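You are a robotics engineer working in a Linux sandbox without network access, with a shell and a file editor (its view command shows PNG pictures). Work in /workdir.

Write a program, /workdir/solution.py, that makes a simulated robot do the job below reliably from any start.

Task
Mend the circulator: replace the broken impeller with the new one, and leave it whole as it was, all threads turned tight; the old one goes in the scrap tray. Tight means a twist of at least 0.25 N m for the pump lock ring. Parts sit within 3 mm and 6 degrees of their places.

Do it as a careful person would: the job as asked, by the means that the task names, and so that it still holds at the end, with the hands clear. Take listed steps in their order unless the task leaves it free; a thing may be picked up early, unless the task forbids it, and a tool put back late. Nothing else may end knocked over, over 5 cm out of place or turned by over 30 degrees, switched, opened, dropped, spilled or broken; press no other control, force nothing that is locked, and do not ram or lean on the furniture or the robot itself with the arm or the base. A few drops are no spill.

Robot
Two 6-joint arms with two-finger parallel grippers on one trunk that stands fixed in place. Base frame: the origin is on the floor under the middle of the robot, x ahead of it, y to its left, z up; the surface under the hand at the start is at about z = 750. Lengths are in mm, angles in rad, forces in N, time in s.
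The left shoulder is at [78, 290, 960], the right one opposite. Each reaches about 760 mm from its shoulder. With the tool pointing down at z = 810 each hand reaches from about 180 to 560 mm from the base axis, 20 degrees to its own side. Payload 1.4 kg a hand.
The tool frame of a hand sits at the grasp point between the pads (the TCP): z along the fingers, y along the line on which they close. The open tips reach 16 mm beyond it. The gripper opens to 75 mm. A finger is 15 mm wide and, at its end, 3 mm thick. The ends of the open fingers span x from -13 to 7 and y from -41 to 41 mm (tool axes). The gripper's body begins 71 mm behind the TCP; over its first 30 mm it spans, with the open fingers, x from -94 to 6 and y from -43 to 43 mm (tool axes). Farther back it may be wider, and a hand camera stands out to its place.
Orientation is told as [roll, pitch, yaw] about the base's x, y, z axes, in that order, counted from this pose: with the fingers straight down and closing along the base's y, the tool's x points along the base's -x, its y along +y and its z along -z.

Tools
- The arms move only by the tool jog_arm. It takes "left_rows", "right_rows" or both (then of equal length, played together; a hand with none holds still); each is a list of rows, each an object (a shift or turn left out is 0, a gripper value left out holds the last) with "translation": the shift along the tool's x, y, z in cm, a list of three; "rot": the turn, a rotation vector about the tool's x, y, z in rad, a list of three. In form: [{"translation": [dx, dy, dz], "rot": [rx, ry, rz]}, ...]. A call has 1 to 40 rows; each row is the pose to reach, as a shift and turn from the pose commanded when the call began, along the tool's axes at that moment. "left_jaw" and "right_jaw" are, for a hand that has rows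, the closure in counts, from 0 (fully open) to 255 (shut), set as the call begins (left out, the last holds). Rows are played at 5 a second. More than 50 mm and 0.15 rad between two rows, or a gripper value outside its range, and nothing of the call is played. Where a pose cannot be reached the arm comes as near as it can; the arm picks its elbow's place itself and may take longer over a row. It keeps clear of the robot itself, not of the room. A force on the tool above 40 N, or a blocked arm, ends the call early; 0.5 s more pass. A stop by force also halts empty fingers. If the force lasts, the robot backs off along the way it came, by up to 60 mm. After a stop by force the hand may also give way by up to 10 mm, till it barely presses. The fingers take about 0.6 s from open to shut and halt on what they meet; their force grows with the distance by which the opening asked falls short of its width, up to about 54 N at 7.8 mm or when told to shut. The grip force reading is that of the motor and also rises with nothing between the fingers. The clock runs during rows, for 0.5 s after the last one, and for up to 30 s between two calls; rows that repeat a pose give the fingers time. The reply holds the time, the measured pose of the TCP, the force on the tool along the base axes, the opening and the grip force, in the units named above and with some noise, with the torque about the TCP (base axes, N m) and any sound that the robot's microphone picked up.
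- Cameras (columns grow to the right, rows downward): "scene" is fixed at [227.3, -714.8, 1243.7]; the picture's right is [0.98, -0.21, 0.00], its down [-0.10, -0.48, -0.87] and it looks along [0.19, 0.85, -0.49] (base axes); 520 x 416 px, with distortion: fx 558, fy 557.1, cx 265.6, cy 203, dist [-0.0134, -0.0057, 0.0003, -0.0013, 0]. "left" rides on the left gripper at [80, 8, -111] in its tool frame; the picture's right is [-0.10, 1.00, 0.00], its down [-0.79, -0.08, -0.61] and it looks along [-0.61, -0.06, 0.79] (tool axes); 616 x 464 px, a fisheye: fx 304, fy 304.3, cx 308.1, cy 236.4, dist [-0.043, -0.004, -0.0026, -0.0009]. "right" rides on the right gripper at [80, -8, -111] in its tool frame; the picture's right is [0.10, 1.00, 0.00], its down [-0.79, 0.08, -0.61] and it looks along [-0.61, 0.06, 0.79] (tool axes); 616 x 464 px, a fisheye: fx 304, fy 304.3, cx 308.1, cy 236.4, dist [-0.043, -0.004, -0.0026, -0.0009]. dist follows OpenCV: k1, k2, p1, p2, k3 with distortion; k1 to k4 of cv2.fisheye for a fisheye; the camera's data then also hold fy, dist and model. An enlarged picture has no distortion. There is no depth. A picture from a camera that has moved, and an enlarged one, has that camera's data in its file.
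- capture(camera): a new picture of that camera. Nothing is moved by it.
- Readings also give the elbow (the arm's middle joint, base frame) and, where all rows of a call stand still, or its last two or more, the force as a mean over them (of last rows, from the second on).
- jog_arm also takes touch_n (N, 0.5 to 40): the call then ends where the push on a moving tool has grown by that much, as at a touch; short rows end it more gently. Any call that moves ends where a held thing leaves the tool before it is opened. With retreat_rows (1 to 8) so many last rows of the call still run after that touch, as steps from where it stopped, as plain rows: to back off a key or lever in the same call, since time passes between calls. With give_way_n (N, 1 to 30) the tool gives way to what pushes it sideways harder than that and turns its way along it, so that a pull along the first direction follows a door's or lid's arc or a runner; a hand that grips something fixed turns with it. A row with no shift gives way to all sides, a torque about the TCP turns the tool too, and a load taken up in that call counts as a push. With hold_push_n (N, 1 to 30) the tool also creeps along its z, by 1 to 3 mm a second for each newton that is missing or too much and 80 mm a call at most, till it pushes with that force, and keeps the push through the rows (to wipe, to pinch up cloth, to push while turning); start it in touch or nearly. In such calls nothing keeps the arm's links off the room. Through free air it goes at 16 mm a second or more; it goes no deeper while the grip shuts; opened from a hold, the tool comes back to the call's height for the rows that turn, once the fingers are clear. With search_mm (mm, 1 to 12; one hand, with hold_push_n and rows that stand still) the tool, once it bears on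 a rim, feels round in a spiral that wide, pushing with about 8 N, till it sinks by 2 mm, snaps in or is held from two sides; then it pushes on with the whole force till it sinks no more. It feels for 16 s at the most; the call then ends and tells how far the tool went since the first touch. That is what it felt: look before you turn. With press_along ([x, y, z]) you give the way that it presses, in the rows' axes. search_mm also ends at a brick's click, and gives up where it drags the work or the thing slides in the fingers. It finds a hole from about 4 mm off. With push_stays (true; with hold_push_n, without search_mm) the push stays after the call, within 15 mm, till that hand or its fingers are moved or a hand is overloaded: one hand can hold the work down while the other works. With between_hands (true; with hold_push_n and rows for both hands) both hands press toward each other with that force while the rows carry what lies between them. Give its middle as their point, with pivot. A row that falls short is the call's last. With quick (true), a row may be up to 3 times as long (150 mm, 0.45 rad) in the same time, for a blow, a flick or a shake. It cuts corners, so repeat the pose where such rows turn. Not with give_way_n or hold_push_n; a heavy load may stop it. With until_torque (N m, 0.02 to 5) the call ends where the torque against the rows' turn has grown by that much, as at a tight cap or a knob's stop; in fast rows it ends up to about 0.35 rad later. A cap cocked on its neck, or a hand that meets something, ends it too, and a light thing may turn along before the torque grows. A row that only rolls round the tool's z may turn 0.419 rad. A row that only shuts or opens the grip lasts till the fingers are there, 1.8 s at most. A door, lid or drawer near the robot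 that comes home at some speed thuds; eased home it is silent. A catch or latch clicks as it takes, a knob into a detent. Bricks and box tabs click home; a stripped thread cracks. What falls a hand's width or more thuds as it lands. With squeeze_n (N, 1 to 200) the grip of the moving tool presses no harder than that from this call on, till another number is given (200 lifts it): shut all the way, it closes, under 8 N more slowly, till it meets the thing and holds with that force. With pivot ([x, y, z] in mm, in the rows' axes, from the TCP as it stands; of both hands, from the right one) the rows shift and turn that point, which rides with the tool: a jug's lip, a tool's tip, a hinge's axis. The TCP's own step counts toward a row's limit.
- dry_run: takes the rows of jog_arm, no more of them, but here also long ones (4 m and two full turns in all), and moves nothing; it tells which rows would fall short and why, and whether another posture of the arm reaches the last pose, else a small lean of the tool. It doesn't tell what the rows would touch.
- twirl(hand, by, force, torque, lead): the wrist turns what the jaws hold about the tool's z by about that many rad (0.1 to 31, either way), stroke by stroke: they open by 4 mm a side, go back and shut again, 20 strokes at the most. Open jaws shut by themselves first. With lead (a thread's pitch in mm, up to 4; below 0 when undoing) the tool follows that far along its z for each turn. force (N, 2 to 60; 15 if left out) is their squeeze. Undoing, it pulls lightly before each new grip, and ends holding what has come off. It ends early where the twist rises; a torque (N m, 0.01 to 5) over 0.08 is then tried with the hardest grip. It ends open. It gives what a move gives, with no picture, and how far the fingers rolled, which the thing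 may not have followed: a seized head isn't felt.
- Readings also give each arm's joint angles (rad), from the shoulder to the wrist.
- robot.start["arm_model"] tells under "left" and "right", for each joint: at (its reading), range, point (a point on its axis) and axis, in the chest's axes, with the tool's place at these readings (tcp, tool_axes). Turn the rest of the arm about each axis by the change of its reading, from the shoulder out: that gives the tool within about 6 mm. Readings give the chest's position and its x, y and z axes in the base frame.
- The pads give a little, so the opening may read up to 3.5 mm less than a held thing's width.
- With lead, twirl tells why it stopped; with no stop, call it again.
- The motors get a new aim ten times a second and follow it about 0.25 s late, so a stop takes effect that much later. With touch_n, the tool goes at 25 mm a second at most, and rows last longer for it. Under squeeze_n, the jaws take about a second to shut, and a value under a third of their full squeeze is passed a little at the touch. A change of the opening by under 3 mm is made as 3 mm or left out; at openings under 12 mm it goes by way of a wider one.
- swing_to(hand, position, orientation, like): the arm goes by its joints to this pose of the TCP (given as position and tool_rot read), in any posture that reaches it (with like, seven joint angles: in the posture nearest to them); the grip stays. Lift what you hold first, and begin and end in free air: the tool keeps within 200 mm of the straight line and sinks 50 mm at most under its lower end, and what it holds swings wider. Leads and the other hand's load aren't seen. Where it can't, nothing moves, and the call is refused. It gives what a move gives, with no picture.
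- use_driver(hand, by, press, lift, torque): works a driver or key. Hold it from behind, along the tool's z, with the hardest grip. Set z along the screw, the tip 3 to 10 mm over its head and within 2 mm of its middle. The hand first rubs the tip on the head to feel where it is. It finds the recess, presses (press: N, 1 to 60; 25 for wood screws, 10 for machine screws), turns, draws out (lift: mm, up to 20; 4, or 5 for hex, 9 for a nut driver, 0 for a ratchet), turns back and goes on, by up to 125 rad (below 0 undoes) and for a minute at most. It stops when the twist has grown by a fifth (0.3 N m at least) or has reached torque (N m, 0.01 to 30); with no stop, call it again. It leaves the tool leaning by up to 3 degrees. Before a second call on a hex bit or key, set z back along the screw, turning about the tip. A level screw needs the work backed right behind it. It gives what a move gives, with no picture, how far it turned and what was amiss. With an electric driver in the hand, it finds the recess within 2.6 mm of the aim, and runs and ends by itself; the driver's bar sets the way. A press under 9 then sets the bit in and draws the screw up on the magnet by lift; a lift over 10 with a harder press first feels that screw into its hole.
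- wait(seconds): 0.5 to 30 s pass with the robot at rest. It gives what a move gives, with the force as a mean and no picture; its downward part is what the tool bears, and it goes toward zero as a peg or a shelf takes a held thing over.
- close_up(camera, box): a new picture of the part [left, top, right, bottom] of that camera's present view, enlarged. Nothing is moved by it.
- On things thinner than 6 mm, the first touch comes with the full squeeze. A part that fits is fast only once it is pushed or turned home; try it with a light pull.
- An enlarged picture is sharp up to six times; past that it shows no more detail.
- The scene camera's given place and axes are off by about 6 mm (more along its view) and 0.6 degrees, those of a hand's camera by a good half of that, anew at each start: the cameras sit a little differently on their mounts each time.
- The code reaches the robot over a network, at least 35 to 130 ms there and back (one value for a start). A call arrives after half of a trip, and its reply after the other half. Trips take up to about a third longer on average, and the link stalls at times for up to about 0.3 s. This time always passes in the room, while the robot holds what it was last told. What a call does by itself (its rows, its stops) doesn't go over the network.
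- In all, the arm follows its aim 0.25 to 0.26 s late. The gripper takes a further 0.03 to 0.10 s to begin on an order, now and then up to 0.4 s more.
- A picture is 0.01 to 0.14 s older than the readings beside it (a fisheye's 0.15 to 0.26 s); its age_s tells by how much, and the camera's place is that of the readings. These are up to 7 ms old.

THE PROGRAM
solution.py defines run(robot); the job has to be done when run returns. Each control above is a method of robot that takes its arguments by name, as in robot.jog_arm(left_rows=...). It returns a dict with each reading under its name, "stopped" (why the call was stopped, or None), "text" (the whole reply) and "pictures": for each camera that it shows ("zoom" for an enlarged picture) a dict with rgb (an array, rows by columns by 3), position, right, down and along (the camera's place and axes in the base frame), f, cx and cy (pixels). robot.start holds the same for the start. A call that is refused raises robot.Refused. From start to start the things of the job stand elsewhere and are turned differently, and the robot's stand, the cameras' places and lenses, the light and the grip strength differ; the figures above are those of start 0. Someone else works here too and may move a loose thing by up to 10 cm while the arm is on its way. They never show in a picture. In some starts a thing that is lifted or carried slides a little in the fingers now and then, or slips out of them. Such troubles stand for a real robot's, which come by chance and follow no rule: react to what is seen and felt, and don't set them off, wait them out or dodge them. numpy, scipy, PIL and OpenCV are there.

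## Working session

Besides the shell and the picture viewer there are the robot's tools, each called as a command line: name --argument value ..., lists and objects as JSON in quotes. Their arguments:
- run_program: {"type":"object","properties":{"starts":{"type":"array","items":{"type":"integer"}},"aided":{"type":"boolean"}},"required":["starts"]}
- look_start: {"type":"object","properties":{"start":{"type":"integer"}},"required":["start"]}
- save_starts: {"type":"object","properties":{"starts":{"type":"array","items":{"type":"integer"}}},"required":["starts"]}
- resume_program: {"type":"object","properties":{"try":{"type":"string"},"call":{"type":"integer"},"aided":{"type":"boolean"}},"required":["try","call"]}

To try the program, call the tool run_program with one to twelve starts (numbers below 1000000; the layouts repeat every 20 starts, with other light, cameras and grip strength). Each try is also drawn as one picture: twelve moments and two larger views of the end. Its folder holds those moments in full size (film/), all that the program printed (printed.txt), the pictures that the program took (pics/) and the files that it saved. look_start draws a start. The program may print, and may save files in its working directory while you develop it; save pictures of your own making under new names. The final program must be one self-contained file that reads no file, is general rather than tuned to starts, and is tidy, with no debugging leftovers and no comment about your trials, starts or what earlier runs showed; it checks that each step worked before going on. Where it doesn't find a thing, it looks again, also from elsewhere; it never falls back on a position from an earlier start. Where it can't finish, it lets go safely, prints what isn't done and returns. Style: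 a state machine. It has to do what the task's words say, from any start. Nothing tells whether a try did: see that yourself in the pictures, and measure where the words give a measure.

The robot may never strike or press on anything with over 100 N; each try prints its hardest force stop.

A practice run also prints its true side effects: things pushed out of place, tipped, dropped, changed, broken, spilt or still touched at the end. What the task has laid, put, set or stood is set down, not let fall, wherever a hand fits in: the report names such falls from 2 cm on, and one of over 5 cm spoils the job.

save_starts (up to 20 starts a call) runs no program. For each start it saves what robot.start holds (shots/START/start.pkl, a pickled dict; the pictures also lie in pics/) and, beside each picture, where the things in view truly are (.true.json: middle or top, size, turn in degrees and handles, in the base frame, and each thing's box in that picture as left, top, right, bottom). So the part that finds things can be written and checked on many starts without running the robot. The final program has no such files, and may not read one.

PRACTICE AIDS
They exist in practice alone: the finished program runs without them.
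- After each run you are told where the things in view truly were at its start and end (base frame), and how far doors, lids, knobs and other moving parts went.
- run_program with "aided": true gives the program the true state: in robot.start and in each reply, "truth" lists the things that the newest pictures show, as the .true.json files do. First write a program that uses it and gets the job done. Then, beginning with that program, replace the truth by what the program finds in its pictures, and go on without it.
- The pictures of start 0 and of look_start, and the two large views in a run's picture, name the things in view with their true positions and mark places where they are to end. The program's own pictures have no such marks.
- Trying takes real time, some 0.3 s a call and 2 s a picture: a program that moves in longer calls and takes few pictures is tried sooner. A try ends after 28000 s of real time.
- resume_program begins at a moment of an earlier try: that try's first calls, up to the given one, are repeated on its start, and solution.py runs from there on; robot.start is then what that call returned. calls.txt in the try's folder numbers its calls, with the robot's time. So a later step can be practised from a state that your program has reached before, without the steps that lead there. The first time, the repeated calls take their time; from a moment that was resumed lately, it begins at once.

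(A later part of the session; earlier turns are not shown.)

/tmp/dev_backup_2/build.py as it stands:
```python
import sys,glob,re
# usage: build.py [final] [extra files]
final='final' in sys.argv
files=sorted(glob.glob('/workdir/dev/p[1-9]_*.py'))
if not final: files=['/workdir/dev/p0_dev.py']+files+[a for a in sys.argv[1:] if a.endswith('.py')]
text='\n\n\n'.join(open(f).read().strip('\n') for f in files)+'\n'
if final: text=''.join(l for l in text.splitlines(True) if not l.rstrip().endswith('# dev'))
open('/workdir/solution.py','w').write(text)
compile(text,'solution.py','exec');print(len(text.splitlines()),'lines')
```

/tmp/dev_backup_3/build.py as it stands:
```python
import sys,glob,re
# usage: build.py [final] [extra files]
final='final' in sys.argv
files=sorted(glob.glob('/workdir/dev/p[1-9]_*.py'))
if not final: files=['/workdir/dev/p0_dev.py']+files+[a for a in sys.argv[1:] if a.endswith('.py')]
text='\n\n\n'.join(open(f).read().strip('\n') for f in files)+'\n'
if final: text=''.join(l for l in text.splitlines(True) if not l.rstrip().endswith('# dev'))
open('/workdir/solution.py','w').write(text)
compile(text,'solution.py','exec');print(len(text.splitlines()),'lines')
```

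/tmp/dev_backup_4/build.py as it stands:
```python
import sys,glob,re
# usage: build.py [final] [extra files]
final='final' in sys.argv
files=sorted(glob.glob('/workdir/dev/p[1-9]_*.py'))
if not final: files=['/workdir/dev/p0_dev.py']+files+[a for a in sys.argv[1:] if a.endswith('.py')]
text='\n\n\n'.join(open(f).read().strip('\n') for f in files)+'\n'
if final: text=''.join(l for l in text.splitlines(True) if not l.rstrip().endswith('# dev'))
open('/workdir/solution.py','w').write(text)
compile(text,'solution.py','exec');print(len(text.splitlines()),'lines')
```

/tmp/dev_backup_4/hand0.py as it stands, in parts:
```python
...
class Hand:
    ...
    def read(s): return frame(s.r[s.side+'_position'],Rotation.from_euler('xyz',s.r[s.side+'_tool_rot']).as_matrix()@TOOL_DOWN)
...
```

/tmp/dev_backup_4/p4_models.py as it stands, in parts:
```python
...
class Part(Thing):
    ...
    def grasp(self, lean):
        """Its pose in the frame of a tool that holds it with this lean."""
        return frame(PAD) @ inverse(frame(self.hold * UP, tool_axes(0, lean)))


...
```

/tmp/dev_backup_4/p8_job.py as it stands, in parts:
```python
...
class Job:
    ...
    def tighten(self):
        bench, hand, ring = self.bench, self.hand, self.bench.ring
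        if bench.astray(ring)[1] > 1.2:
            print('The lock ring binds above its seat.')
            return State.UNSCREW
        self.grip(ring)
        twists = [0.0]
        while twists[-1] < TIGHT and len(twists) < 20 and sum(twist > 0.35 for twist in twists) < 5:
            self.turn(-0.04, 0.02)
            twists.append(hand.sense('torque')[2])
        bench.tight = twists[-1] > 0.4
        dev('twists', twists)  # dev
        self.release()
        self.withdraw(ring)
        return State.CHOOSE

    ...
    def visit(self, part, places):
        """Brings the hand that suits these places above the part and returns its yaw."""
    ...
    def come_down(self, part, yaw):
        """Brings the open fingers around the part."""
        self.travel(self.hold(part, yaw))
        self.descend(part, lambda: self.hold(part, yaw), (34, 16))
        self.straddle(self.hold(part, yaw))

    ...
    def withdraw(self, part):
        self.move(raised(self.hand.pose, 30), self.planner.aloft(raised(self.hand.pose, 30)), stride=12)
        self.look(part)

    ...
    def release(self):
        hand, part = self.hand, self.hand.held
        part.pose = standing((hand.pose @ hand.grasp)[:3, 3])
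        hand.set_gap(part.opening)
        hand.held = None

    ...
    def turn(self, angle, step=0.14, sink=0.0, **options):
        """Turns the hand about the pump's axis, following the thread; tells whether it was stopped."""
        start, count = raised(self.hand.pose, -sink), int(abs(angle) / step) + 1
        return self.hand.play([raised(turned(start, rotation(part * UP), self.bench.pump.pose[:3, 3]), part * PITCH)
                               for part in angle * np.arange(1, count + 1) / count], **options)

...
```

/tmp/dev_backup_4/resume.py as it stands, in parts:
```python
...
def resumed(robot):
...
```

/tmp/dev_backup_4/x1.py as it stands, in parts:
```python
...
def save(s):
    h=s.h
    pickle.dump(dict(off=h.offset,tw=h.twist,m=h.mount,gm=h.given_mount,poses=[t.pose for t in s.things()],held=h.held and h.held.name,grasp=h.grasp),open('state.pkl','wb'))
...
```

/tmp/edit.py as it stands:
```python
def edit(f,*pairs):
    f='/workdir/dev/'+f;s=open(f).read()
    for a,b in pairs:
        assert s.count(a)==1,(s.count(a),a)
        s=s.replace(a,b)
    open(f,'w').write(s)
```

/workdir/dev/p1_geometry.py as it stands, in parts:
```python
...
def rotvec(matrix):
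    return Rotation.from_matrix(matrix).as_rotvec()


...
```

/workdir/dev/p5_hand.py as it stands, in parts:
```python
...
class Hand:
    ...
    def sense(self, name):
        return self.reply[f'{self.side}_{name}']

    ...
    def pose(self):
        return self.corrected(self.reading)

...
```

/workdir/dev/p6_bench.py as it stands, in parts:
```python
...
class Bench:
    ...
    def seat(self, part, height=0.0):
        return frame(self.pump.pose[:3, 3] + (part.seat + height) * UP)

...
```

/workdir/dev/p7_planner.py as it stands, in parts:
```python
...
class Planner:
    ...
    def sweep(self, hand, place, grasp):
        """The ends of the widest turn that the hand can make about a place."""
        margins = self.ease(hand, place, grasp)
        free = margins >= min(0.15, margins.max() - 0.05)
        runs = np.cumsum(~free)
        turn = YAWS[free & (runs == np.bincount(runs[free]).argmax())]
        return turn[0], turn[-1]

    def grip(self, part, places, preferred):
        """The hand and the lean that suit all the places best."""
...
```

View /tmp/sheet_116.png

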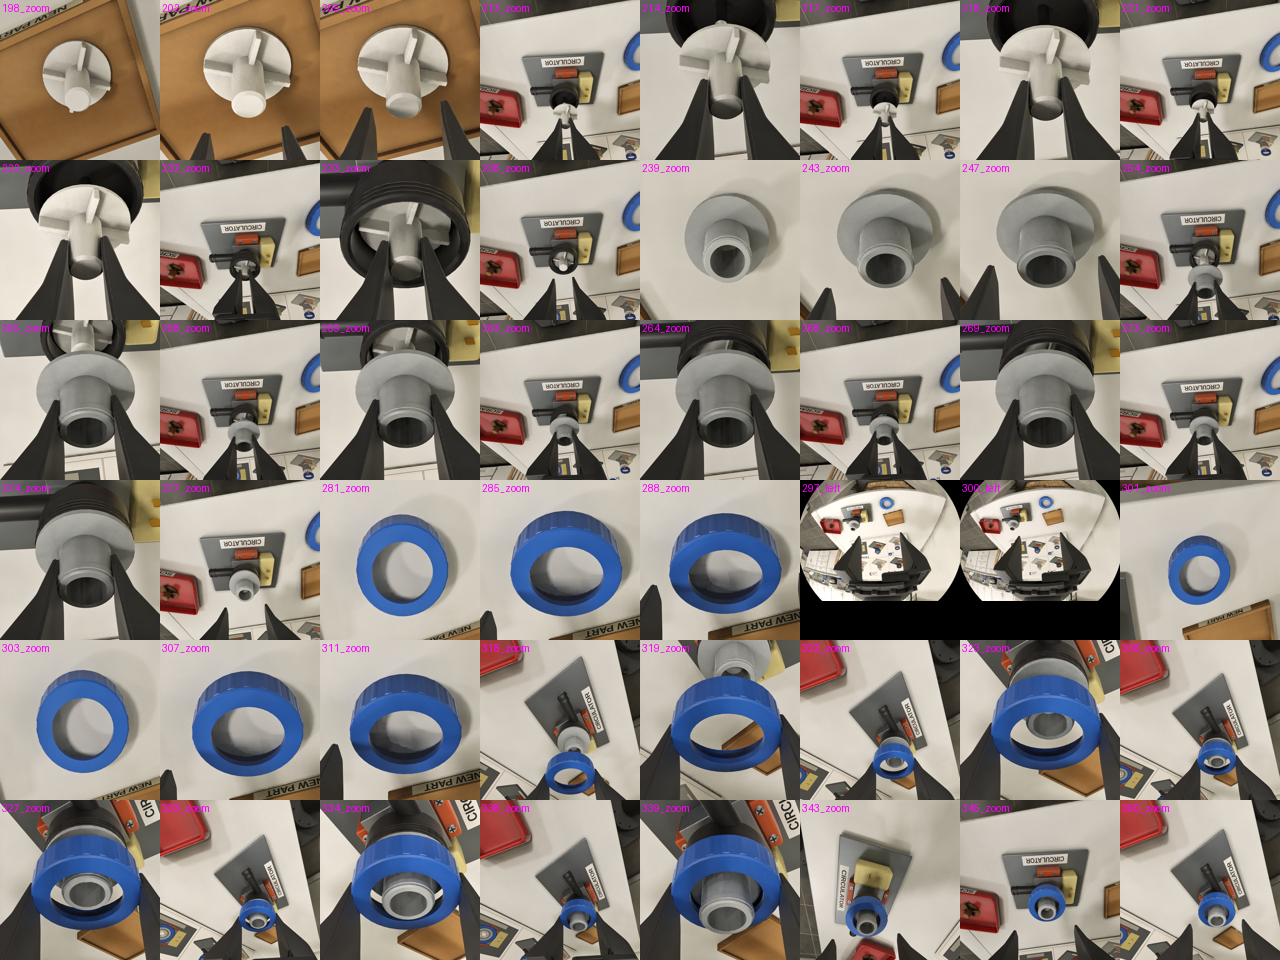

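View /tmp/sheet_112.png

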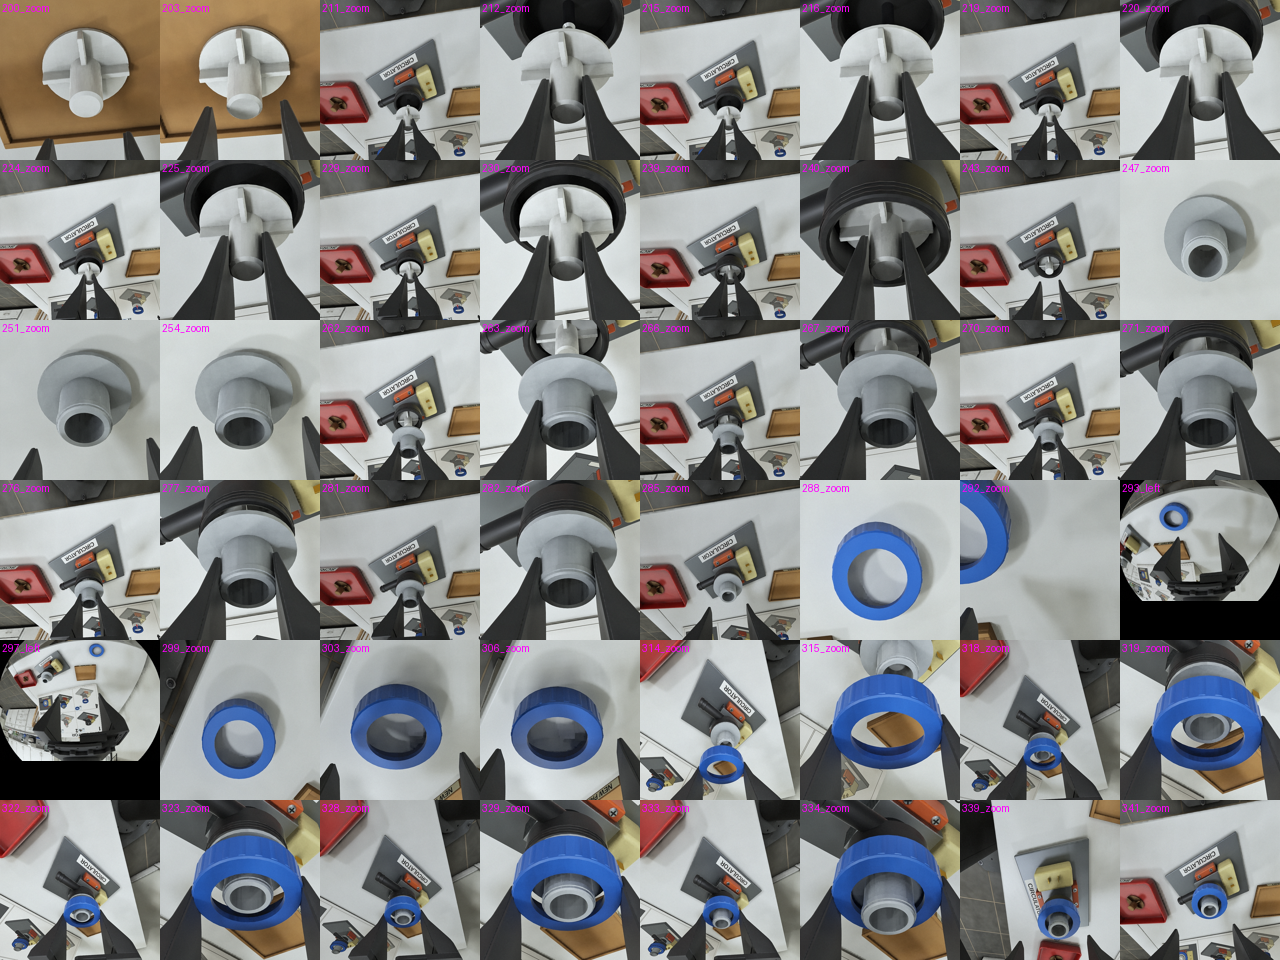

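```bash
cd /workdir && cat dev/p0_dev.py; cat dev/resume.py; grep -n "# dev" dev/p*.py | cut -c1-220; ls runs/028_start101 | head -30; tail -25 runs/028_start101/log.txt | cut -c1-220
```

```text
import numpy as np, pickle
np.set_printoptions(precision=2, suppress=True, linewidth=200)
DEV = dict(calls=0, truth={}, fits=[], verbose=True, log=None)
def dev_print(*a):
    if DEV['log'] is None: DEV['log'] = open('log.txt', 'w')
    print(*a, file=DEV['log'], flush=True)
def dev(*a):
    dev_print('  ', *[round(float(x), 2) if isinstance(x, (float, np.floating)) else x for x in a])
def dev_call(hand, target, options):
    DEV['calls'] += 1
    r = hand.reply
    extra = [l[:260] for l in r['text'].split('\n') if not l.startswith(('left_', 'right_', 'chest', 't:')) and 'joints allow' not in l and l.strip()]
    opts = {k: v for k, v in options.items() if not k.endswith('rows')}
    if DEV['verbose'] or extra:
        dev_print('      #%d t%.0f' % (DEV['calls'], r['t']), hand.side[0], len(options[hand.side + '_rows']), opts or '', 'at', hand.pose[:3, 3].round(1), 'miss', (hand.pose[:3, 3] - target[:3, 3]).round(1),
          np.degrees(rotvec(hand.pose[:3, :3] @ target[:3, :3].T)).round(1), 'F', hand.sense('wrist_force'), 'T', hand.sense('torque'), 'gap', hand.gap, 'lee %.2f' % hand.leeway(hand.pose), *extra)
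def dev_truth(r):
    DEV['calls'] += 1
    for t in r.get('truth', []): DEV['truth'][t['name']] = t
def dev_show():
    if DEV['truth']: dev_print('      truth', [(n.split()[-2 if 'impeller' in n else -1], t['centre'], t['yaw'], t['tilt']) for n, t in DEV['truth'].items() if n.startswith(('pump', 'new', 'broken', 'circulator m', 'scrap t'))])
def dev_fit(view, thing, fit):
    DEV['n'] = DEV.get('n', 0) + 1
    if not hasattr(view, 'over'): view.over = view.rgb.astype(np.uint8).copy(); view.no = DEV['n']; view.k = 0
    view.k += 1
    if fit is None or not hasattr(fit, 'debug'):
        dev('fit', DEV['n'], thing.name, 'none'); share = 0
    else:
        rows, now, normals, miss, matched, weight = fit.debug; share = fit.share
        for p, k in zip(now, matched): cv2.circle(view.over, tuple(int(round(x)) for x in p), 0 if view.fisheye else 1, (0, 255, 0) if k else (255, 0, 255), -1)
        dev('fit', DEV['n'], '(%03d)' % view.no, thing.name, fit.share, fit.count)
    cv2.putText(view.over, '%d %s %.2f' % (DEV['n'], thing.name, share), (3, 18 * view.k), 0, .55, (255, 0, 0), 2)
    if DEV.get('save', True): cv2.imwrite('fit_%03d.jpg' % view.no, view.over[..., ::-1])
def dev_snap(b, hands):
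    return dict(fallen=[p.name for p in b.fallen], tight=b.tight, calls=DEV['calls'], poses=[t.pose for t in b.things], fitted=[p.name for p in b.fitted],
        hands=[dict({k: v for k, v in vars(h).items() if k not in ('robot', 'lens', 'reply', 'held')}, held=h.held and h.held.name,
                    reply={k: v for k, v in h.reply.items() if k.startswith(h.side) or k == 't'}) for h in hands])
def dev_load(d, b, hands):
    named = {t.name: t for t in b.things}; b.tight = d['tight']; b.fallen = {named[n] for n in d.get('fallen', [])}; b.fitted = [named[n] for n in d['fitted']]
    for t, p in zip(b.things, d['poses']): t.pose = p
    for h, e in zip(hands, d['hands']): vars(h).update(e); h.held = named.get(e['held'])
    return named
def dev_view(b, hand, view, thing, guesses):
    if DEV.get('save', True):
        with open('looks.pkl', 'ab') as f: pickle.dump(dict(dev_snap(b, [hand]), thing=thing.name, spot=len(guesses) > 3, truth=dict(DEV['truth'])), f)
def dev_state(job, state):
    dev_print('==', state.name, job.part and job.part.name, 'call', DEV['calls'], 't%.0f' % max(h.reply['t'] for h in job.hands))
    d = dict(dev_snap(job.bench, job.hands), state=state.name, part=job.part and job.part.name, hand=job.hand.side, lean=job.lean, bare=np.packbits(job.bench.bare))
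    with open('states.pkl', 'ab') as f: pickle.dump(d, f)
# usage: resume.py run_dir call [STATE] [extra.py]
import sys,pickle,base64,subprocess,zlib
run,call=sys.argv[1],int(sys.argv[2])
recs=[]
with open(run+'/states.pkl','rb') as f:
    while True:
        try: recs.append(pickle.load(f))
        except EOFError: break
d=[r for r in recs if r['calls']==call][-1]
rest=sys.argv[3:]
if rest and not rest[0].endswith('.py'): d['state']=rest.pop(0)
open('/tmp/x_resume.py','w').write('''BLOB=%r
def resumed(robot):
    import base64,zlib
    d=pickle.loads(zlib.decompress(base64.b64decode(BLOB)))
    job=Job.__new__(Job);job.robot,job.bench=robot,Bench();job.hands=[Hand.__new__(Hand),Hand.__new__(Hand)]
    job.planner=Planner(job.bench,job.hands);named=dev_load(d,job.bench,job.hands)
    for h in job.hands: h.robot=robot;h.reply=robot.capture(camera=h.side);h.lens=View(h.reply['pictures'][h.side])
    r=robot.wait(seconds=.5)
    for h in job.hands: h.reply=r
    DEV['calls']=d['calls']+3
    job.surveyed=True;job.hand=job.hands[d['hand']=='right'];job.part=named.get(d['part']);job.lean=d['lean']
    job.bench.bare=np.unpackbits(d['bare'])[:job.bench.bare.size].reshape(job.bench.bare.shape)>0
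    return job,State[d['state']]
def run(robot):
    job,state=resumed(robot);job.run(state)
'''%base64.b64encode(zlib.compress(pickle.dumps(d))))
subprocess.run(['python3','/workdir/dev/build.py','/tmp/x_resume.py']+rest);print(d['state'],d['part'])
dev/p3_view.py:146:        fit = Fit(rigid(pose), matched.mean(), matched.sum()); fit.debug = (rows, now, normals, miss, matched, weight); return fit  # dev
dev/p5_hand.py:95:        dev_call(self, poses[-1], options)  # dev
dev/p5_hand.py:146:        dev_truth(reply)  # dev
dev/p5_hand.py:160:        dev('calibrate', self.side, fit.share, (self.given_mount @ fit.pose)[:3, 3])  # dev
dev/p6_bench.py:96:        dev_view(self, hand, view, thing, guesses)  # dev
dev/p6_bench.py:111:        dev_fit(view, thing, fit)  # dev
dev/p6_bench.py:167:        dev('pump placed', pump[:3, 3], np.degrees(rotvec(pump[:3, :3])))  # dev
dev/p6_bench.py:182:            dev('registered', hand.side, hand.offset, np.degrees(rotvec(hand.twist)))  # dev
dev/p8_job.py:23:            dev_state(self, state)  # dev
dev/p8_job.py:31:                dev('TROUBLE', trouble)  # dev
dev/p8_job.py:197:        dev('twists', twists)  # dev
dev/p8_job.py:278:        dev('look', thing.name, 'from pump', (thing.pose - bench.pump.pose)[:3, 3], 'tilt', np.degrees(thing.pose[:2, 2]), 'in tool', (inverse(hand.pose) @ thing.pose)[:3, 3], 'error', hand.offset, np.d
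dev/p8_job.py:330:        dev('plan', hand.side, self.lean, yaw)  # dev
calls.txt
film
film.png
fit_001.jpg
fit_002.jpg
fit_005.jpg
fit_007.jpg
fit_009.jpg
fit_011.jpg
fit_013.jpg
fit_015.jpg
fit_017.jpg
fit_019.jpg
fit_021.jpg
fit_023.jpg
fit_025.jpg
fit_026.jpg
fit_028.jpg
fit_030.jpg
fit_032.jpg
fit_033.jpg
fit_035.jpg
fit_037.jpg
fit_039.jpg
fit_040.jpg
fit_041.jpg
fit_042.jpg
fit_043.jpg
fit_044.jpg
fit_045.jpg
      #378 t650 l 4  at [478.2 114.2 840.4] miss [ 0.  -0.3  0. ] [-0.1  0.1  0.7] F [-0.8, -0.6, 0.6] T [-0.05, 0.03, 0.4] gap 58.5 lee 0.44
      #379 t652 l 4  at [478.3 114.5 840.3] miss [ 0.1  0.1 -0.1] [-0.  -0.1  0.5] F [-0.8, -1.6, 0.4] T [0.38, -0.01, 0.61] gap 58.5 lee 0.44
   twists [0.0, 0.27, 0.34, 0.4, 0.61]
      #380 t653 l 3 {'squeeze_n': 200, 'left_jaw': 0} at [478.7 116.8 840.3] miss [0.4 2.3 0. ] [ 0.7 -0.1 -3.5] F [-0.5, 0.0, 1.0] T [0.0, 0.0, 0.0] gap 74.9 lee 0.44
      #381 t655 l 8  at [477.3 117.2 902.4] miss [-1.4  0.4 -5.6] [ 0.3  0.5 -0.4] F [-0.5, -0.5, 0.1] T [0.01, 0.03, 0.04] gap 74.9 lee 0.35
   fit 115 (115) pump 0.91 406
   fit 116 (115) lock ring 0.92 157
   look lock ring from pump [-0.58 -0.02 70.52] tilt [-0.05  0.06] in tool [ 9.81 -3.37 81.32] error [ 2.67  1.1  -0.23] [-0.15  0.51  2.09]
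      truth [('motor', [476.0, 116.0, 792.0], -83.0, 0), ('new', [477.0, 117.0, 828.0], 74.0, 0), ('cover', [476.0, 116.0, 841.0], -76.0, 0), ('ring', [476.0, 116.0, 828.0], 0.0, 0), ('tray', [416.0, -70.0, 764.0], -90.0
== CHOOSE None call 382 t655
== INSPECT None call 382 t655
   fit 117 (117) pump 0.92 404
   fit 118 (117) lock ring 0.92 157
   look lock ring from pump [-0.59  0.02 70.48] tilt [-0.03  0.11] in tool [ 9.84 -3.35 81.38] error [ 2.64  1.2  -0.21] [-0.2   0.49  2.06]
      truth [('motor', [476.0, 116.0, 792.0], -83.0, 0), ('new', [477.0, 117.0, 828.0], 74.0, 0), ('cover', [476.0, 116.0, 841.0], -76.0, 0), ('ring', [476.0, 116.0, 828.0], 0.0, 0), ('tray', [416.0, -70.0, 764.0], -90.0
      #384 t660 l 15  at [250.7 329.5 980.9] miss [ 0.7 -0.5  0.9] [ 0.1 -0.3 -0.1] F [0.4, -0.4, 0.3] T [0.01, -0.02, -0.03] gap 74.9 lee 0.28
   plan right 0.2 0.0
      #385 t664 r 15  at [430.8 -73.  910.1] miss [ 0.3 -0.2  2.1] [ 0.  -0.2  0. ] F [-1.0, -0.6, 0.4] T [0.02, 0.02, 0.0] gap 25.7 lee 0.44
   fit 119 (119) old impeller 0.95 181
   look old impeller from pump [ -47.27 -190.4    -1.88] tilt [-1.61  0.77] in tool [ 33.27  -3.14 158.57] error [  6.63 -10.23  -7.9 ] [-3.15 -0.62  2.1 ]
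      truth [('motor', [476.0, 116.0, 792.0], -83.0, 0), ('new', [477.0, 117.0, 828.0], 74.0, 0), ('cover', [476.0, 116.0, 841.0], -76.0, 0), ('ring', [476.0, 116.0, 828.0], 0.0, 0), ('tray', [416.0, -70.0, 764.0], -90.0
   fit 120 (120) scrap tray 0.98 252
   look scrap tray from pump [ -53.39 -190.87   -3.33] tilt [ 2.27 -0.25] in tool [ 39.56  -3.61 158.57] error [  6.63 -10.23  -7.9 ] [-3.15 -0.62  2.1 ]
      truth [('motor', [476.0, 116.0, 792.0], -83.0, 0), ('new', [477.0, 117.0, 828.0], 74.0, 0), ('cover', [476.0, 116.0, 841.0], -76.0, 0), ('ring', [476.0, 116.0, 828.0], 0.0, 0), ('tray', [416.0, -70.0, 764.0], -90.0
      #388 t669 r 15  at [ 250.5 -330.9  978.3] miss [ 0.5 -0.9 -1.7] [-0.5 -0.1 -0. ] F [0.4, -0.1, 0.0] T [0.0, 0.01, -0.01] gap 25.7 lee 0.24
```

```bash
cd /workdir && for s in 101 103 109 110; do grep -H "== INSPECT" runs/028_start$s/log.txt; done; cat > dev/x_break.py <<'E'
def run(robot):
    job, state = resumed(robot)
    bench, ring = job.bench, job.bench.ring
    job.visit(ring, [bench.seat(ring)])
    low, high = job.planner.sweep(job.hand, bench.seat(ring), ring.grasp(job.lean))
    job.come_down(ring, low + 0.3)
    job.grip(ring)
    h = job.hand
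    y0 = h.pose
    out = [(0, h.sense('torque')[2])]
    for i in range(26):
        job.turn(0.025, 0.02)
        out.append((round(float(np.degrees(rotvec(h.pose[:3, :3] @ y0[:3, :3].T)[2])), 1), h.sense('torque')[2]))
    print('undo', out)
    job.release()
    job.withdraw(ring)
E
python3 dev/resume.py runs/028_start109 $(grep "== INSPECT" runs/028_start109/log.txt | head -1 | sed 's/.*call \([0-9]*\).*/\1/') dev/x_break.py
```

```text
runs/028_start101/log.txt:== INSPECT None call 382 t655
runs/028_start103/log.txt:== INSPECT None call 379 t642
runs/028_start109/log.txt:== INSPECT None call 453 t759
runs/028_start110/log.txt:== INSPECT None call 366 t647
1504 lines
INSPECT None
```

resume_program --try "028_start109" --call 453 --aided true

```text
start 109: the program ran to its end; ended at 810 s after 45 calls; force stops 0; side effects: none; picture: runs/030_start109/film.png
truly, at the start (base frame, mm): circulator motor middle [477.0, -56.0, 792.0], turned -75.0 degrees; new impeller middle [421.0, 129.0, 772.0], turned -90.0 degrees; pump cover middle [477.0, -56.0, 841.0], turned -75.0 degrees; pump lock ring middle [477.0, -56.0, 828.0], turned -75.0 degrees; scrap top [373.0, -228.0, 754.0], turned -90.0 degrees; impeller board middle [421.0, 129.0, 755.0], turned -90.0 degrees; scrap tray middle [373.0, -228.0, 764.0], turned -90.0 degrees; circulator leaflet middle [685.0, -32.0, 883.0], turned -92.0 degrees
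truly, at the end (base frame, mm): circulator motor middle [477.0, -56.0, 792.0], turned -75.0 degrees; new impeller middle [477.0, -56.0, 828.0], turned -113.0 degrees; pump cover middle [477.0, -56.0, 841.0], turned -75.0 degrees; pump lock ring middle [477.0, -56.0, 829.0], turned 77.0 degrees; broken impeller middle [371.0, -229.0, 768.0], turned -75.0 degrees; scrap top [373.0, -228.0, 754.0], turned -90.0 degrees; circulator leaflet middle [685.0, -32.0, 883.0], turned -92.0 degrees; impeller board middle [421.0, 129.0, 755.0], turned -90.0 degrees; scrap tray middle [373.0, -228.0, 764.0], turned -90.0 degrees; carrot top middle [868.0, -203.0, 762.0], turned -60.0 degrees
truly, parts that move: pizza box left lid wing turns from 90 (shut) to 0 (open) degrees: 0 at the start, 0 to 0 on the way, 0 at the end; pizza box lid flap turns from 90 (shut) to 0 (open) degrees: 0 at the start, 0 to 0 on the way, 0 at the end
undo [(0, -0.02), (0.2, -0.22), (0.6, -0.4), (1.3, -0.43), (3.1, -0.34), (5.2, -0.2), (6.8, -0.21), (8.6, -0.15), (10.4, -0.11), (11.7, -0.06), (13.5, 0.0), (14.9, 0.01), (16.7, -0.04), (18.1, -0.08), (19.3, -0.02), (20.6, -0.02), (22.4, -0.04), (24.1, -0.03), (25.1, 0.03), (26.4, 0.0), (27.9, -0.09), (29.5, -0.05), (31.0, -0.02), (32.4, 0.01), (34.0, -0.05), (35.3, 0.01), (36.7, -0.01)]
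```

```bash
cd /workdir && python3 dev/resume.py runs/028_start101 382 dev/x_break.py
```

```text
1504 lines
INSPECT None
```

resume_program --try "028_start101" --call 382 --aided true

```text
start 101: the program ran to its end; ended at 707 s after 45 calls; force stops 0; side effects: none; picture: runs/031_start101/film.png
truly, at the start (base frame, mm): circulator motor middle [476.0, 116.0, 792.0], turned -83.0 degrees; new impeller middle [459.0, 281.0, 772.0], turned 75.0 degrees; pump cover middle [476.0, 116.0, 841.0], turned -83.0 degrees; pump lock ring middle [476.0, 116.0, 828.0], turned -83.0 degrees; scrap top [416.0, -70.0, 754.0], turned -90.0 degrees; impeller board middle [472.0, 269.0, 755.0], turned -86.0 degrees; scrap tray middle [416.0, -70.0, 764.0], turned -90.0 degrees; circulator leaflet middle [719.0, 166.0, 883.0], turned -94.0 degrees
truly, at the end (base frame, mm): circulator motor middle [476.0, 116.0, 792.0], turned -83.0 degrees; new impeller middle [477.0, 117.0, 828.0], turned 74.0 degrees; pump cover middle [476.0, 116.0, 841.0], turned -76.0 degrees; pump lock ring middle [476.0, 116.0, 829.0], turned 36.0 degrees; broken impeller middle [423.0, -69.0, 768.0], turned -122.0 degrees; scrap top [416.0, -70.0, 754.0], turned -90.0 degrees; impeller board middle [472.0, 269.0, 755.0], turned -86.0 degrees; scrap tray middle [416.0, -70.0, 764.0], turned -90.0 degrees; circulator leaflet middle [719.0, 166.0, 883.0], turned -94.0 degrees
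truly, parts that move: pizza box lid flap turns from 90 (shut) to 0 (open) degrees: 0 at the start, 0 to 0 on the way, 0 at the end
undo [(0, -0.02), (0.1, -0.08), (0.3, -0.31), (0.8, -0.49), (2.8, -0.41), (4.5, -0.29), (6.5, -0.19), (8.4, -0.17), (10.1, -0.14), (11.9, -0.04), (13.7, -0.04), (15.1, -0.01), (16.7, -0.11), (17.8, 0.0), (19.8, -0.05), (20.9, -0.04), (22.3, -0.02), (23.6, -0.02), (25.3, -0.07), (26.6, -0.02), (28.2, -0.02), (29.6, -0.04), (30.7, 0.0), (32.3, -0.03), (33.8, -0.03), (35.3, -0.04), (36.6, -0.04)]
```

```bash
cd /workdir && python3 - <<'E'
exec(open('/tmp/edit.py').read())
edit('p8_job.py',("""        bench.tight = twists[-1] > 0.4
""","""        print(f'The lock ring is turned to {twists[-1]:.2f} N m.')
        bench.tight = twists[-1] > 0.4
"""))
E
python3 dev/build.py final; cp solution.py /tmp/solution_final_2.py; diff /tmp/solution_final_1.py solution.py
```

```text
1406 lines
1158a1159
>         print(f'The lock ring is turned to {twists[-1]:.2f} N m.')
```

run_program --starts '[124,125,126,127,128,129,130,131,132,133,134,135]' --aided false

```text
start 124: the program ran to its end; ended at 691 s after 406 calls; force stops 0; side effects: none; picture: runs/032_start124/film.png
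truly, at the start (base frame, mm): circulator motor middle [373.0, 4.0, 792.0], turned -97.0 degrees; new impeller middle [374.0, 192.0, 772.0], turned -93.0 degrees; pump cover middle [373.0, 4.0, 841.0], turned -97.0 degrees; pump lock ring middle [373.0, 4.0, 828.0], turned -97.0 degrees; scrap top [420.0, -193.0, 754.0], turned -82.0 degrees; impeller board middle [374.0, 192.0, 755.0], turned -93.0 degrees; scrap tray middle [420.0, -193.0, 764.0], turned -82.0 degrees; circulator leaflet middle [632.0, 67.0, 883.0], turned -88.0 degrees
truly, at the end (base frame, mm): circulator motor middle [373.0, 4.0, 792.0], turned -98.0 degrees; new impeller middle [373.0, 4.0, 828.0], turned -94.0 degrees; pump cover middle [373.0, 4.0, 841.0], turned -109.0 degrees; pump lock ring middle [373.0, 4.0, 828.0], turned 42.0 degrees; broken impeller middle [423.0, -192.0, 768.0], turned -97.0 degrees; scrap top [420.0, -193.0, 754.0], turned -82.0 degrees; impeller board middle [374.0, 192.0, 755.0], turned -93.0 degrees; scrap tray middle [420.0, -193.0, 764.0], turned -82.0 degrees
truly, parts that move: pizza box left lid wing turns from 90 (shut) to 0 (open) degrees: 0 at the start, 0 to 0 on the way, 0 at the end
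TAKE: the cover is not where it was
The lock ring is turned to 0.64 N m.
The circulator has its new impeller and is tight; the old one is in the scrap tray.

start 125: the program ran to its end; ended at 775 s after 473 calls; force stops 0; side effects: none; picture: runs/032_start125/film.png
truly, at the start (base frame, mm): circulator motor middle [486.0, 34.0, 792.0], turned -87.0 degrees; new impeller middle [428.0, 236.0, 772.0], turned -77.0 degrees; pump cover middle [486.0, 34.0, 841.0], turned -87.0 degrees; pump lock ring middle [486.0, 34.0, 828.0], turned -87.0 degrees; scrap top [384.0, -154.0, 754.0], turned -89.0 degrees; impeller board middle [428.0, 236.0, 755.0], turned -77.0 degrees; scrap tray middle [384.0, -154.0, 764.0], turned -89.0 degrees; circulator leaflet middle [679.0, 73.0, 883.0], turned -93.0 degrees
truly, at the end (base frame, mm): circulator motor middle [486.0, 34.0, 792.0], turned -87.0 degrees; new impeller middle [486.0, 34.0, 828.0], turned -77.0 degrees; pump cover middle [486.0, 34.0, 841.0], turned -76.0 degrees; pump lock ring middle [486.0, 34.0, 828.0], turned -12.0 degrees; broken impeller middle [386.0, -155.0, 768.0], turned -99.0 degrees; scrap top [384.0, -154.0, 754.0], turned -89.0 degrees; impeller board middle [428.0, 236.0, 755.0], turned -77.0 degrees; scrap tray middle [384.0, -154.0, 764.0], turned -89.0 degrees
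truly, parts that move: pizza box left lid wing turns from 90 (shut) to 0 (open) degrees: 0 at the start, 0 to 0 on the way, 0 at the end; pizza box lid flap turns from 90 (shut) to 0 (open) degrees: 0 at the start, 0 to 0 on the way, 0 at the end; pizza box lid turns from 90 (shut) to 0 (open) degrees: 0 at the start, 0 to 0 on the way, 0 at the end
The lock ring is turned to 0.56 N m.
The circulator has its new impeller and is tight; the old one is in the scrap tray.

start 126: the program ran to its end; ended at 651 s after 391 calls; force stops 0; side effects: none; picture: runs/032_start126/film.png
truly, at the start (base frame, mm): circulator motor middle [424.0, -1.0, 792.0], turned -97.0 degrees; new impeller middle [373.0, 179.0, 772.0], turned -132.0 degrees; pump cover middle [424.0, -1.0, 841.0], turned -97.0 degrees; pump lock ring middle [424.0, -1.0, 828.0], turned -97.0 degrees; scrap top [315.0, -186.0, 754.0], turned -82.0 degrees; scrap tray middle [315.0, -186.0, 764.0], turned -82.0 degrees; impeller board middle [362.0, 160.0, 755.0], turned -97.0 degrees; circulator leaflet middle [626.0, 55.0, 883.0], turned -89.0 degrees
truly, at the end (base frame, mm): circulator motor middle [424.0, -1.0, 792.0], turned -97.0 degrees; new impeller middle [423.0, 0.0, 828.0], turned -131.0 degrees; pump cover middle [424.0, -1.0, 841.0], turned -98.0 degrees; pump lock ring middle [424.0, -1.0, 828.0], turned 68.0 degrees; broken impeller middle [317.0, -190.0, 768.0], turned -50.0 degrees; scrap top [315.0, -186.0, 754.0], turned -82.0 degrees; scrap tray middle [315.0, -186.0, 764.0], turned -82.0 degrees; impeller board middle [362.0, 160.0, 755.0], turned -97.0 degrees
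truly, parts that move: pizza box left lid wing turns from 90 (shut) to 0 (open) degrees: 0 at the start, 0 to 0 on the way, 0 at the end; pizza box left back ear turns from 90 (shut) to 0 (open) degrees: 0 at the start, 0 to 0 on the way, 0 at the end
TAKE: the lock ring has moved
The lock ring is turned to 0.62 N m.
The circulator has its new impeller and is tight; the old one is in the scrap tray.

start 127: the program ran to its end; ended at 657 s after 381 calls; force stops 0; side effects: none; picture: runs/032_start127/film.png
truly, at the start (base frame, mm): circulator motor middle [387.0, 99.0, 792.0], turned -97.0 degrees; new impeller middle [425.0, 302.0, 772.0], turned -76.0 degrees; pump cover middle [387.0, 99.0, 841.0], turned -97.0 degrees; pump lock ring middle [387.0, 99.0, 828.0], turned -97.0 degrees; broken impeller middle [387.0, 99.0, 828.0], turned -97.0 degrees; scrap top [401.0, -86.0, 754.0], turned -83.0 degrees; scrap tray middle [401.0, -86.0, 764.0], turned -83.0 degrees; impeller board middle [425.0, 302.0, 755.0], turned -76.0 degrees; circulator leaflet middle [645.0, 142.0, 883.0], turned -104.0 degrees
truly, at the end (base frame, mm): circulator motor middle [386.0, 99.0, 792.0], turned -98.0 degrees; new impeller middle [386.0, 99.0, 828.0], turned -77.0 degrees; pump cover middle [387.0, 99.0, 841.0], turned -99.0 degrees; pump lock ring middle [386.0, 99.0, 828.0], turned 33.0 degrees; broken impeller middle [405.0, -86.0, 768.0], turned -125.0 degrees; scrap top [401.0, -86.0, 754.0], turned -83.0 degrees; impeller board middle [425.0, 302.0, 755.0], turned -76.0 degrees; scrap tray middle [401.0, -86.0, 764.0], turned -83.0 degrees
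The lock ring is turned to 0.63 N m.
The circulator has its new impeller and is tight; the old one is in the scrap tray.

start 128: the program ran to its end; ended at 684 s after 397 calls; force stops 0; side effects: none; picture: runs/032_start128/film.png
truly, at the start (base frame, mm): circulator motor middle [393.0, 3.0, 792.0], turned -85.0 degrees; new impeller middle [465.0, 189.0, 772.0], turned -93.0 degrees; pump cover middle [393.0, 3.0, 841.0], turned -85.0 degrees; pump lock ring middle [393.0, 3.0, 828.0], turned -85.0 degrees; scrap top [471.0, -190.0, 754.0], turned -105.0 degrees; impeller board middle [465.0, 189.0, 755.0], turned -93.0 degrees; scrap tray middle [471.0, -190.0, 764.0], turned -105.0 degrees
truly, at the end (base frame, mm): circulator motor middle [393.0, 3.0, 792.0], turned -85.0 degrees; new impeller middle [394.0, 3.0, 828.0], turned -99.0 degrees; pump cover middle [393.0, 2.0, 841.0], turned -79.0 degrees; pump lock ring middle [393.0, 3.0, 828.0], turned 108.0 degrees; broken impeller middle [473.0, -189.0, 768.0], turned -89.0 degrees; scrap top [471.0, -190.0, 754.0], turned -105.0 degrees; scrap tray middle [471.0, -190.0, 764.0], turned -105.0 degrees; impeller board middle [465.0, 189.0, 755.0], turned -93.0 degrees
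truly, parts that move: spray bottle trigger turns from 0 (shut) to 20 (open) degrees: -0 at the start, -0 to -0 on the way, -0 at the end
TAKE: the cover is not where it was
The lock ring is turned to 0.61 N m.
The circulator has its new impeller and is tight; the old one is in the scrap tray.

start 129: the program ran to its end; ended at 726 s after 448 calls; force stops 0; side effects: none; picture: runs/032_start129/film.png
truly, at the start (base frame, mm): circulator motor middle [477.0, -56.0, 792.0], turned -75.0 degrees; new impeller middle [421.0, 129.0, 772.0], turned -90.0 degrees; pump cover middle [477.0, -56.0, 841.0], turned -75.0 degrees; pump lock ring middle [477.0, -56.0, 828.0], turned -75.0 degrees; scrap top [373.0, -228.0, 754.0], turned -90.0 degrees; scrap tray middle [373.0, -228.0, 764.0], turned -90.0 degrees; impeller board middle [421.0, 129.0, 755.0], turned -90.0 degrees; circulator leaflet middle [685.0, -32.0, 883.0], turned -92.0 degrees
truly, at the end (base frame, mm): circulator motor middle [477.0, -56.0, 792.0], turned -75.0 degrees; new impeller middle [477.0, -56.0, 828.0], turned -112.0 degrees; pump cover middle [477.0, -55.0, 841.0], turned -76.0 degrees; pump lock ring middle [477.0, -56.0, 828.0], turned 36.0 degrees; broken impeller middle [370.0, -229.0, 768.0], turned -75.0 degrees; scrap top [373.0, -228.0, 754.0], turned -90.0 degrees; scrap tray middle [373.0, -228.0, 764.0], turned -90.0 degrees; impeller board middle [421.0, 129.0, 755.0], turned -90.0 degrees
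The lock ring is turned to 0.57 N m.
The circulator has its new impeller and is tight; the old one is in the scrap tray.

start 130: the program ran to its end; ended at 615 s after 375 calls; force stops 0; side effects: none; picture: runs/032_start130/film.png
truly, at the start (base frame, mm): circulator motor middle [358.0, 92.0, 792.0], turned -77.0 degrees; new impeller middle [398.0, 253.0, 772.0], turned 153.0 degrees; pump cover middle [358.0, 92.0, 841.0], turned -77.0 degrees; pump lock ring middle [358.0, 92.0, 828.0], turned -77.0 degrees; scrap top [359.0, -96.0, 754.0], turned -86.0 degrees; scrap tray middle [359.0, -96.0, 764.0], turned -86.0 degrees; impeller board middle [421.0, 271.0, 755.0], turned -106.0 degrees; circulator leaflet middle [640.0, 117.0, 883.0], turned -88.0 degrees
truly, at the end (base frame, mm): circulator motor middle [358.0, 92.0, 792.0], turned -77.0 degrees; pump cover middle [358.0, 91.0, 841.0], turned -82.0 degrees; pump lock ring middle [358.0, 92.0, 828.0], turned 20.0 degrees; broken impeller middle [358.0, -97.0, 768.0], turned -88.0 degrees; scrap top [359.0, -96.0, 754.0], turned -86.0 degrees; impeller board middle [421.0, 271.0, 755.0], turned -106.0 degrees; scrap tray middle [359.0, -96.0, 764.0], turned -86.0 degrees
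truly, parts that move: pizza box lid flap turns from 90 (shut) to 0 (open) degrees: 0 at the start, 0 to 0 on the way, 0 at the end; pizza box lid turns from 90 (shut) to 0 (open) degrees: 0 at the start, 0 to 0 on the way, 0 at the end; pizza box left lid wing turns from 90 (shut) to 0 (open) degrees: 0 at the start, 0 to 0 on the way, 0 at the end
The lock ring is turned to 0.56 N m.
The circulator has its new impeller and is tight; the old one is in the scrap tray.

start 131: the program ran to its end; ended at 678 s after 403 calls; force stops 0; side effects: none; picture: runs/032_start131/film.png
truly, at the start (base frame, mm): circulator motor middle [416.0, 9.0, 792.0], turned -76.0 degrees; new impeller middle [470.0, 211.0, 772.0], turned -88.0 degrees; pump cover middle [416.0, 9.0, 841.0], turned -76.0 degrees; pump lock ring middle [416.0, 9.0, 828.0], turned -76.0 degrees; scrap top [436.0, -190.0, 754.0], turned -94.0 degrees; scrap tray middle [436.0, -190.0, 764.0], turned -94.0 degrees; impeller board middle [470.0, 211.0, 755.0], turned -88.0 degrees; circulator leaflet middle [685.0, 68.0, 883.0], turned -84.0 degrees
truly, at the end (base frame, mm): circulator motor middle [416.0, 9.0, 792.0], turned -76.0 degrees; new impeller middle [416.0, 9.0, 828.0], turned -88.0 degrees; pump cover middle [416.0, 9.0, 841.0], turned -75.0 degrees; pump lock ring middle [416.0, 9.0, 828.0], turned 38.0 degrees; broken impeller middle [437.0, -191.0, 768.0], turned -76.0 degrees; scrap top [436.0, -190.0, 754.0], turned -94.0 degrees; scrap tray middle [436.0, -190.0, 764.0], turned -94.0 degrees; impeller board middle [470.0, 211.0, 755.0], turned -88.0 degrees
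The lock ring is turned to 0.63 N m.
The circulator has its new impeller and is tight; the old one is in the scrap tray.

start 132: the program ran to its end; ended at 631 s after 381 calls; force stops 0; side effects: none; picture: runs/032_start132/film.png
truly, at the start (base frame, mm): circulator motor middle [355.0, 6.0, 792.0], turned -70.0 degrees; new impeller middle [420.0, 165.0, 772.0], turned -90.0 degrees; pump cover middle [355.0, 6.0, 841.0], turned -70.0 degrees; pump lock ring middle [355.0, 6.0, 828.0], turned -70.0 degrees; scrap top [380.0, -186.0, 754.0], turned -94.0 degrees; scrap tray middle [380.0, -186.0, 764.0], turned -94.0 degrees; impeller board middle [420.0, 165.0, 755.0], turned -90.0 degrees; circulator leaflet middle [625.0, 26.0, 883.0], turned -82.0 degrees
truly, at the end (base frame, mm): circulator motor middle [355.0, 6.0, 792.0], turned -70.0 degrees; new impeller middle [355.0, 6.0, 828.0], turned -91.0 degrees; pump cover middle [354.0, 6.0, 841.0], turned -75.0 degrees; pump lock ring middle [355.0, 6.0, 828.0], turned 64.0 degrees; broken impeller middle [379.0, -185.0, 768.0], turned -70.0 degrees; scrap top [380.0, -186.0, 754.0], turned -94.0 degrees; scrap tray middle [380.0, -186.0, 764.0], turned -94.0 degrees; impeller board middle [420.0, 165.0, 755.0], turned -90.0 degrees
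The lock ring is turned to 0.63 N m.
The circulator has its new impeller and is tight; the old one is in the scrap tray.

start 133: the program ran to its end; ended at 661 s after 410 calls; force stops 0; side effects: none; picture: runs/032_start133/film.png
truly, at the start (base frame, mm): circulator motor middle [438.0, 39.0, 792.0], turned -94.0 degrees; new impeller middle [437.0, 243.0, 772.0], turned -162.0 degrees; pump cover middle [437.0, 39.0, 841.0], turned -94.0 degrees; pump lock ring middle [437.0, 39.0, 828.0], turned -94.0 degrees; scrap top [441.0, -134.0, 754.0], turned -85.0 degrees; impeller board middle [425.0, 226.0, 755.0], turned -83.0 degrees; scrap tray middle [441.0, -134.0, 764.0], turned -85.0 degrees; circulator leaflet middle [680.0, 70.0, 883.0], turned -84.0 degrees
truly, at the end (base frame, mm): circulator motor middle [437.0, 39.0, 792.0], turned -94.0 degrees; new impeller middle [437.0, 39.0, 828.0], turned -162.0 degrees; pump cover middle [438.0, 40.0, 841.0], turned -95.0 degrees; pump lock ring middle [437.0, 39.0, 828.0], turned 16.0 degrees; broken impeller middle [444.0, -135.0, 768.0], turned -108.0 degrees; scrap top [441.0, -134.0, 754.0], turned -85.0 degrees; impeller board middle [425.0, 226.0, 755.0], turned -83.0 degrees; scrap tray middle [441.0, -134.0, 764.0], turned -85.0 degrees
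The lock ring is turned to 0.57 N m.
The circulator has its new impeller and is tight; the old one is in the scrap tray.

start 134: the program ran to its end; ended at 680 s after 401 calls; force stops 0; side effects: none; picture: runs/032_start134/film.png
truly, at the start (base frame, mm): circulator motor middle [451.0, 65.0, 792.0], turned -86.0 degrees; new impeller middle [506.0, 193.0, 772.0], turned -164.0 degrees; pump cover middle [451.0, 65.0, 841.0], turned -86.0 degrees; pump lock ring middle [451.0, 65.0, 828.0], turned -86.0 degrees; scrap top [459.0, -151.0, 754.0], turned -91.0 degrees; impeller board middle [520.0, 215.0, 755.0], turned -90.0 degrees; scrap tray middle [459.0, -151.0, 764.0], turned -91.0 degrees; circulator leaflet middle [733.0, 92.0, 883.0], turned -86.0 degrees
truly, at the end (base frame, mm): circulator motor middle [451.0, 65.0, 792.0], turned -86.0 degrees; new impeller middle [451.0, 65.0, 828.0], turned -90.0 degrees; pump cover middle [451.0, 65.0, 841.0], turned -113.0 degrees; pump lock ring middle [451.0, 65.0, 828.0], turned 4.0 degrees; broken impeller middle [463.0, -149.0, 768.0], turned -98.0 degrees; scrap top [459.0, -151.0, 754.0], turned -91.0 degrees; scrap tray middle [459.0, -151.0, 764.0], turned -91.0 degrees; impeller board middle [520.0, 215.0, 755.0], turned -90.0 degrees
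truly, parts that move: pizza box lid flap turns from 90 (shut) to 0 (open) degrees: 0 at the start, 0 to 0 on the way, 0 at the end; pizza box lid turns from 90 (shut) to 0 (open) degrees: 0 at the start, 0 to 0 on the way, 0 at the end
TAKE: the cover has moved
The lock ring is turned to 0.56 N m.
The circulator has its new impeller and is tight; the old one is in the scrap tray.

start 135: the program ran to its end; ended at 658 s after 402 calls; force stops 0; side effects: none; picture: runs/032_start135/film.png
truly, at the start (base frame, mm): circulator motor middle [333.0, -15.0, 792.0], turned -93.0 degrees; new impeller middle [453.0, 146.0, 772.0], turned -35.0 degrees; pump cover middle [333.0, -15.0, 841.0], turned -93.0 degrees; pump lock ring middle [333.0, -15.0, 828.0], turned -93.0 degrees; scrap top [369.0, -198.0, 754.0], turned -92.0 degrees; scrap tray middle [369.0, -198.0, 764.0], turned -92.0 degrees; impeller board middle [430.0, 166.0, 755.0], turned -84.0 degrees; circulator leaflet middle [675.0, 12.0, 883.0], turned -95.0 degrees
truly, at the end (base frame, mm): circulator motor middle [333.0, -15.0, 792.0], turned -93.0 degrees; new impeller middle [333.0, -15.0, 828.0], turned -35.0 degrees; pump cover middle [333.0, -15.0, 841.0], turned -104.0 degrees; pump lock ring middle [333.0, -15.0, 828.0], turned -52.0 degrees; broken impeller middle [372.0, -201.0, 768.0], turned -93.0 degrees; scrap top [369.0, -198.0, 754.0], turned -92.0 degrees; scrap tray middle [369.0, -198.0, 764.0], turned -92.0 degrees; impeller board middle [430.0, 166.0, 755.0], turned -84.0 degrees
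truly, parts that move: pizza box lid flap turns from 90 (shut) to 0 (open) degrees: 0 at the start, 0 to 0 on the way, 0 at the end; pizza box lid turns from 90 (shut) to 0 (open) degrees: 0 at the start, 0 to 0 on the way, 0 at the end; pizza box left lid wing turns from 90 (shut) to 0 (open) degrees: 0 at the start, 0 to 0 on the way, 0 at the end; pizza box back wall turns from 90 (shut) to 0 (open) degrees: -0 at the start, -0 to -0 on the way, -0 at the end
PARK: the left hand was stopped: stopped in row 9 (left hand): the held thing left the tool; the commanded pose is now the measured one
The lock ring is turned to 0.58 N m.
The circulator has its new impeller and is tight; the old one is in the scrap tray.
```

```bash
cd /workdir && cat > /tmp/sheet.py <<'E'
import glob,os,sys
from PIL import Image,ImageDraw
run,a,b=sys.argv[1],int(sys.argv[2]),int(sys.argv[3])
fs=[f for f in sorted(glob.glob(f'/workdir/runs/{run}/pics/*.png')) if a<=int(os.path.basename(f).split('_')[0])<=b]
W=int(sys.argv[4]) if len(sys.argv)>4 else 200
n=1200//W
sheet=Image.new('RGB',(n*W,-(-len(fs)//n)*W))
for i,f in enumerate(fs):
    im=Image.open(f).convert('RGB');im.thumbnail((W,W));d=ImageDraw.Draw(im);d.text((2,2),os.path.basename(f)[:-4],fill=(255,0,255))
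    sheet.paste(im,((i%n)*W,(i//n)*W))
sheet.save(f'/tmp/sheet_{run}.png');print(len(fs))
E
python3 /tmp/sheet.py 032_start135 95 175; python3 /tmp/sheet.py 032_start130 180 270 150
```

```text
14
29
```

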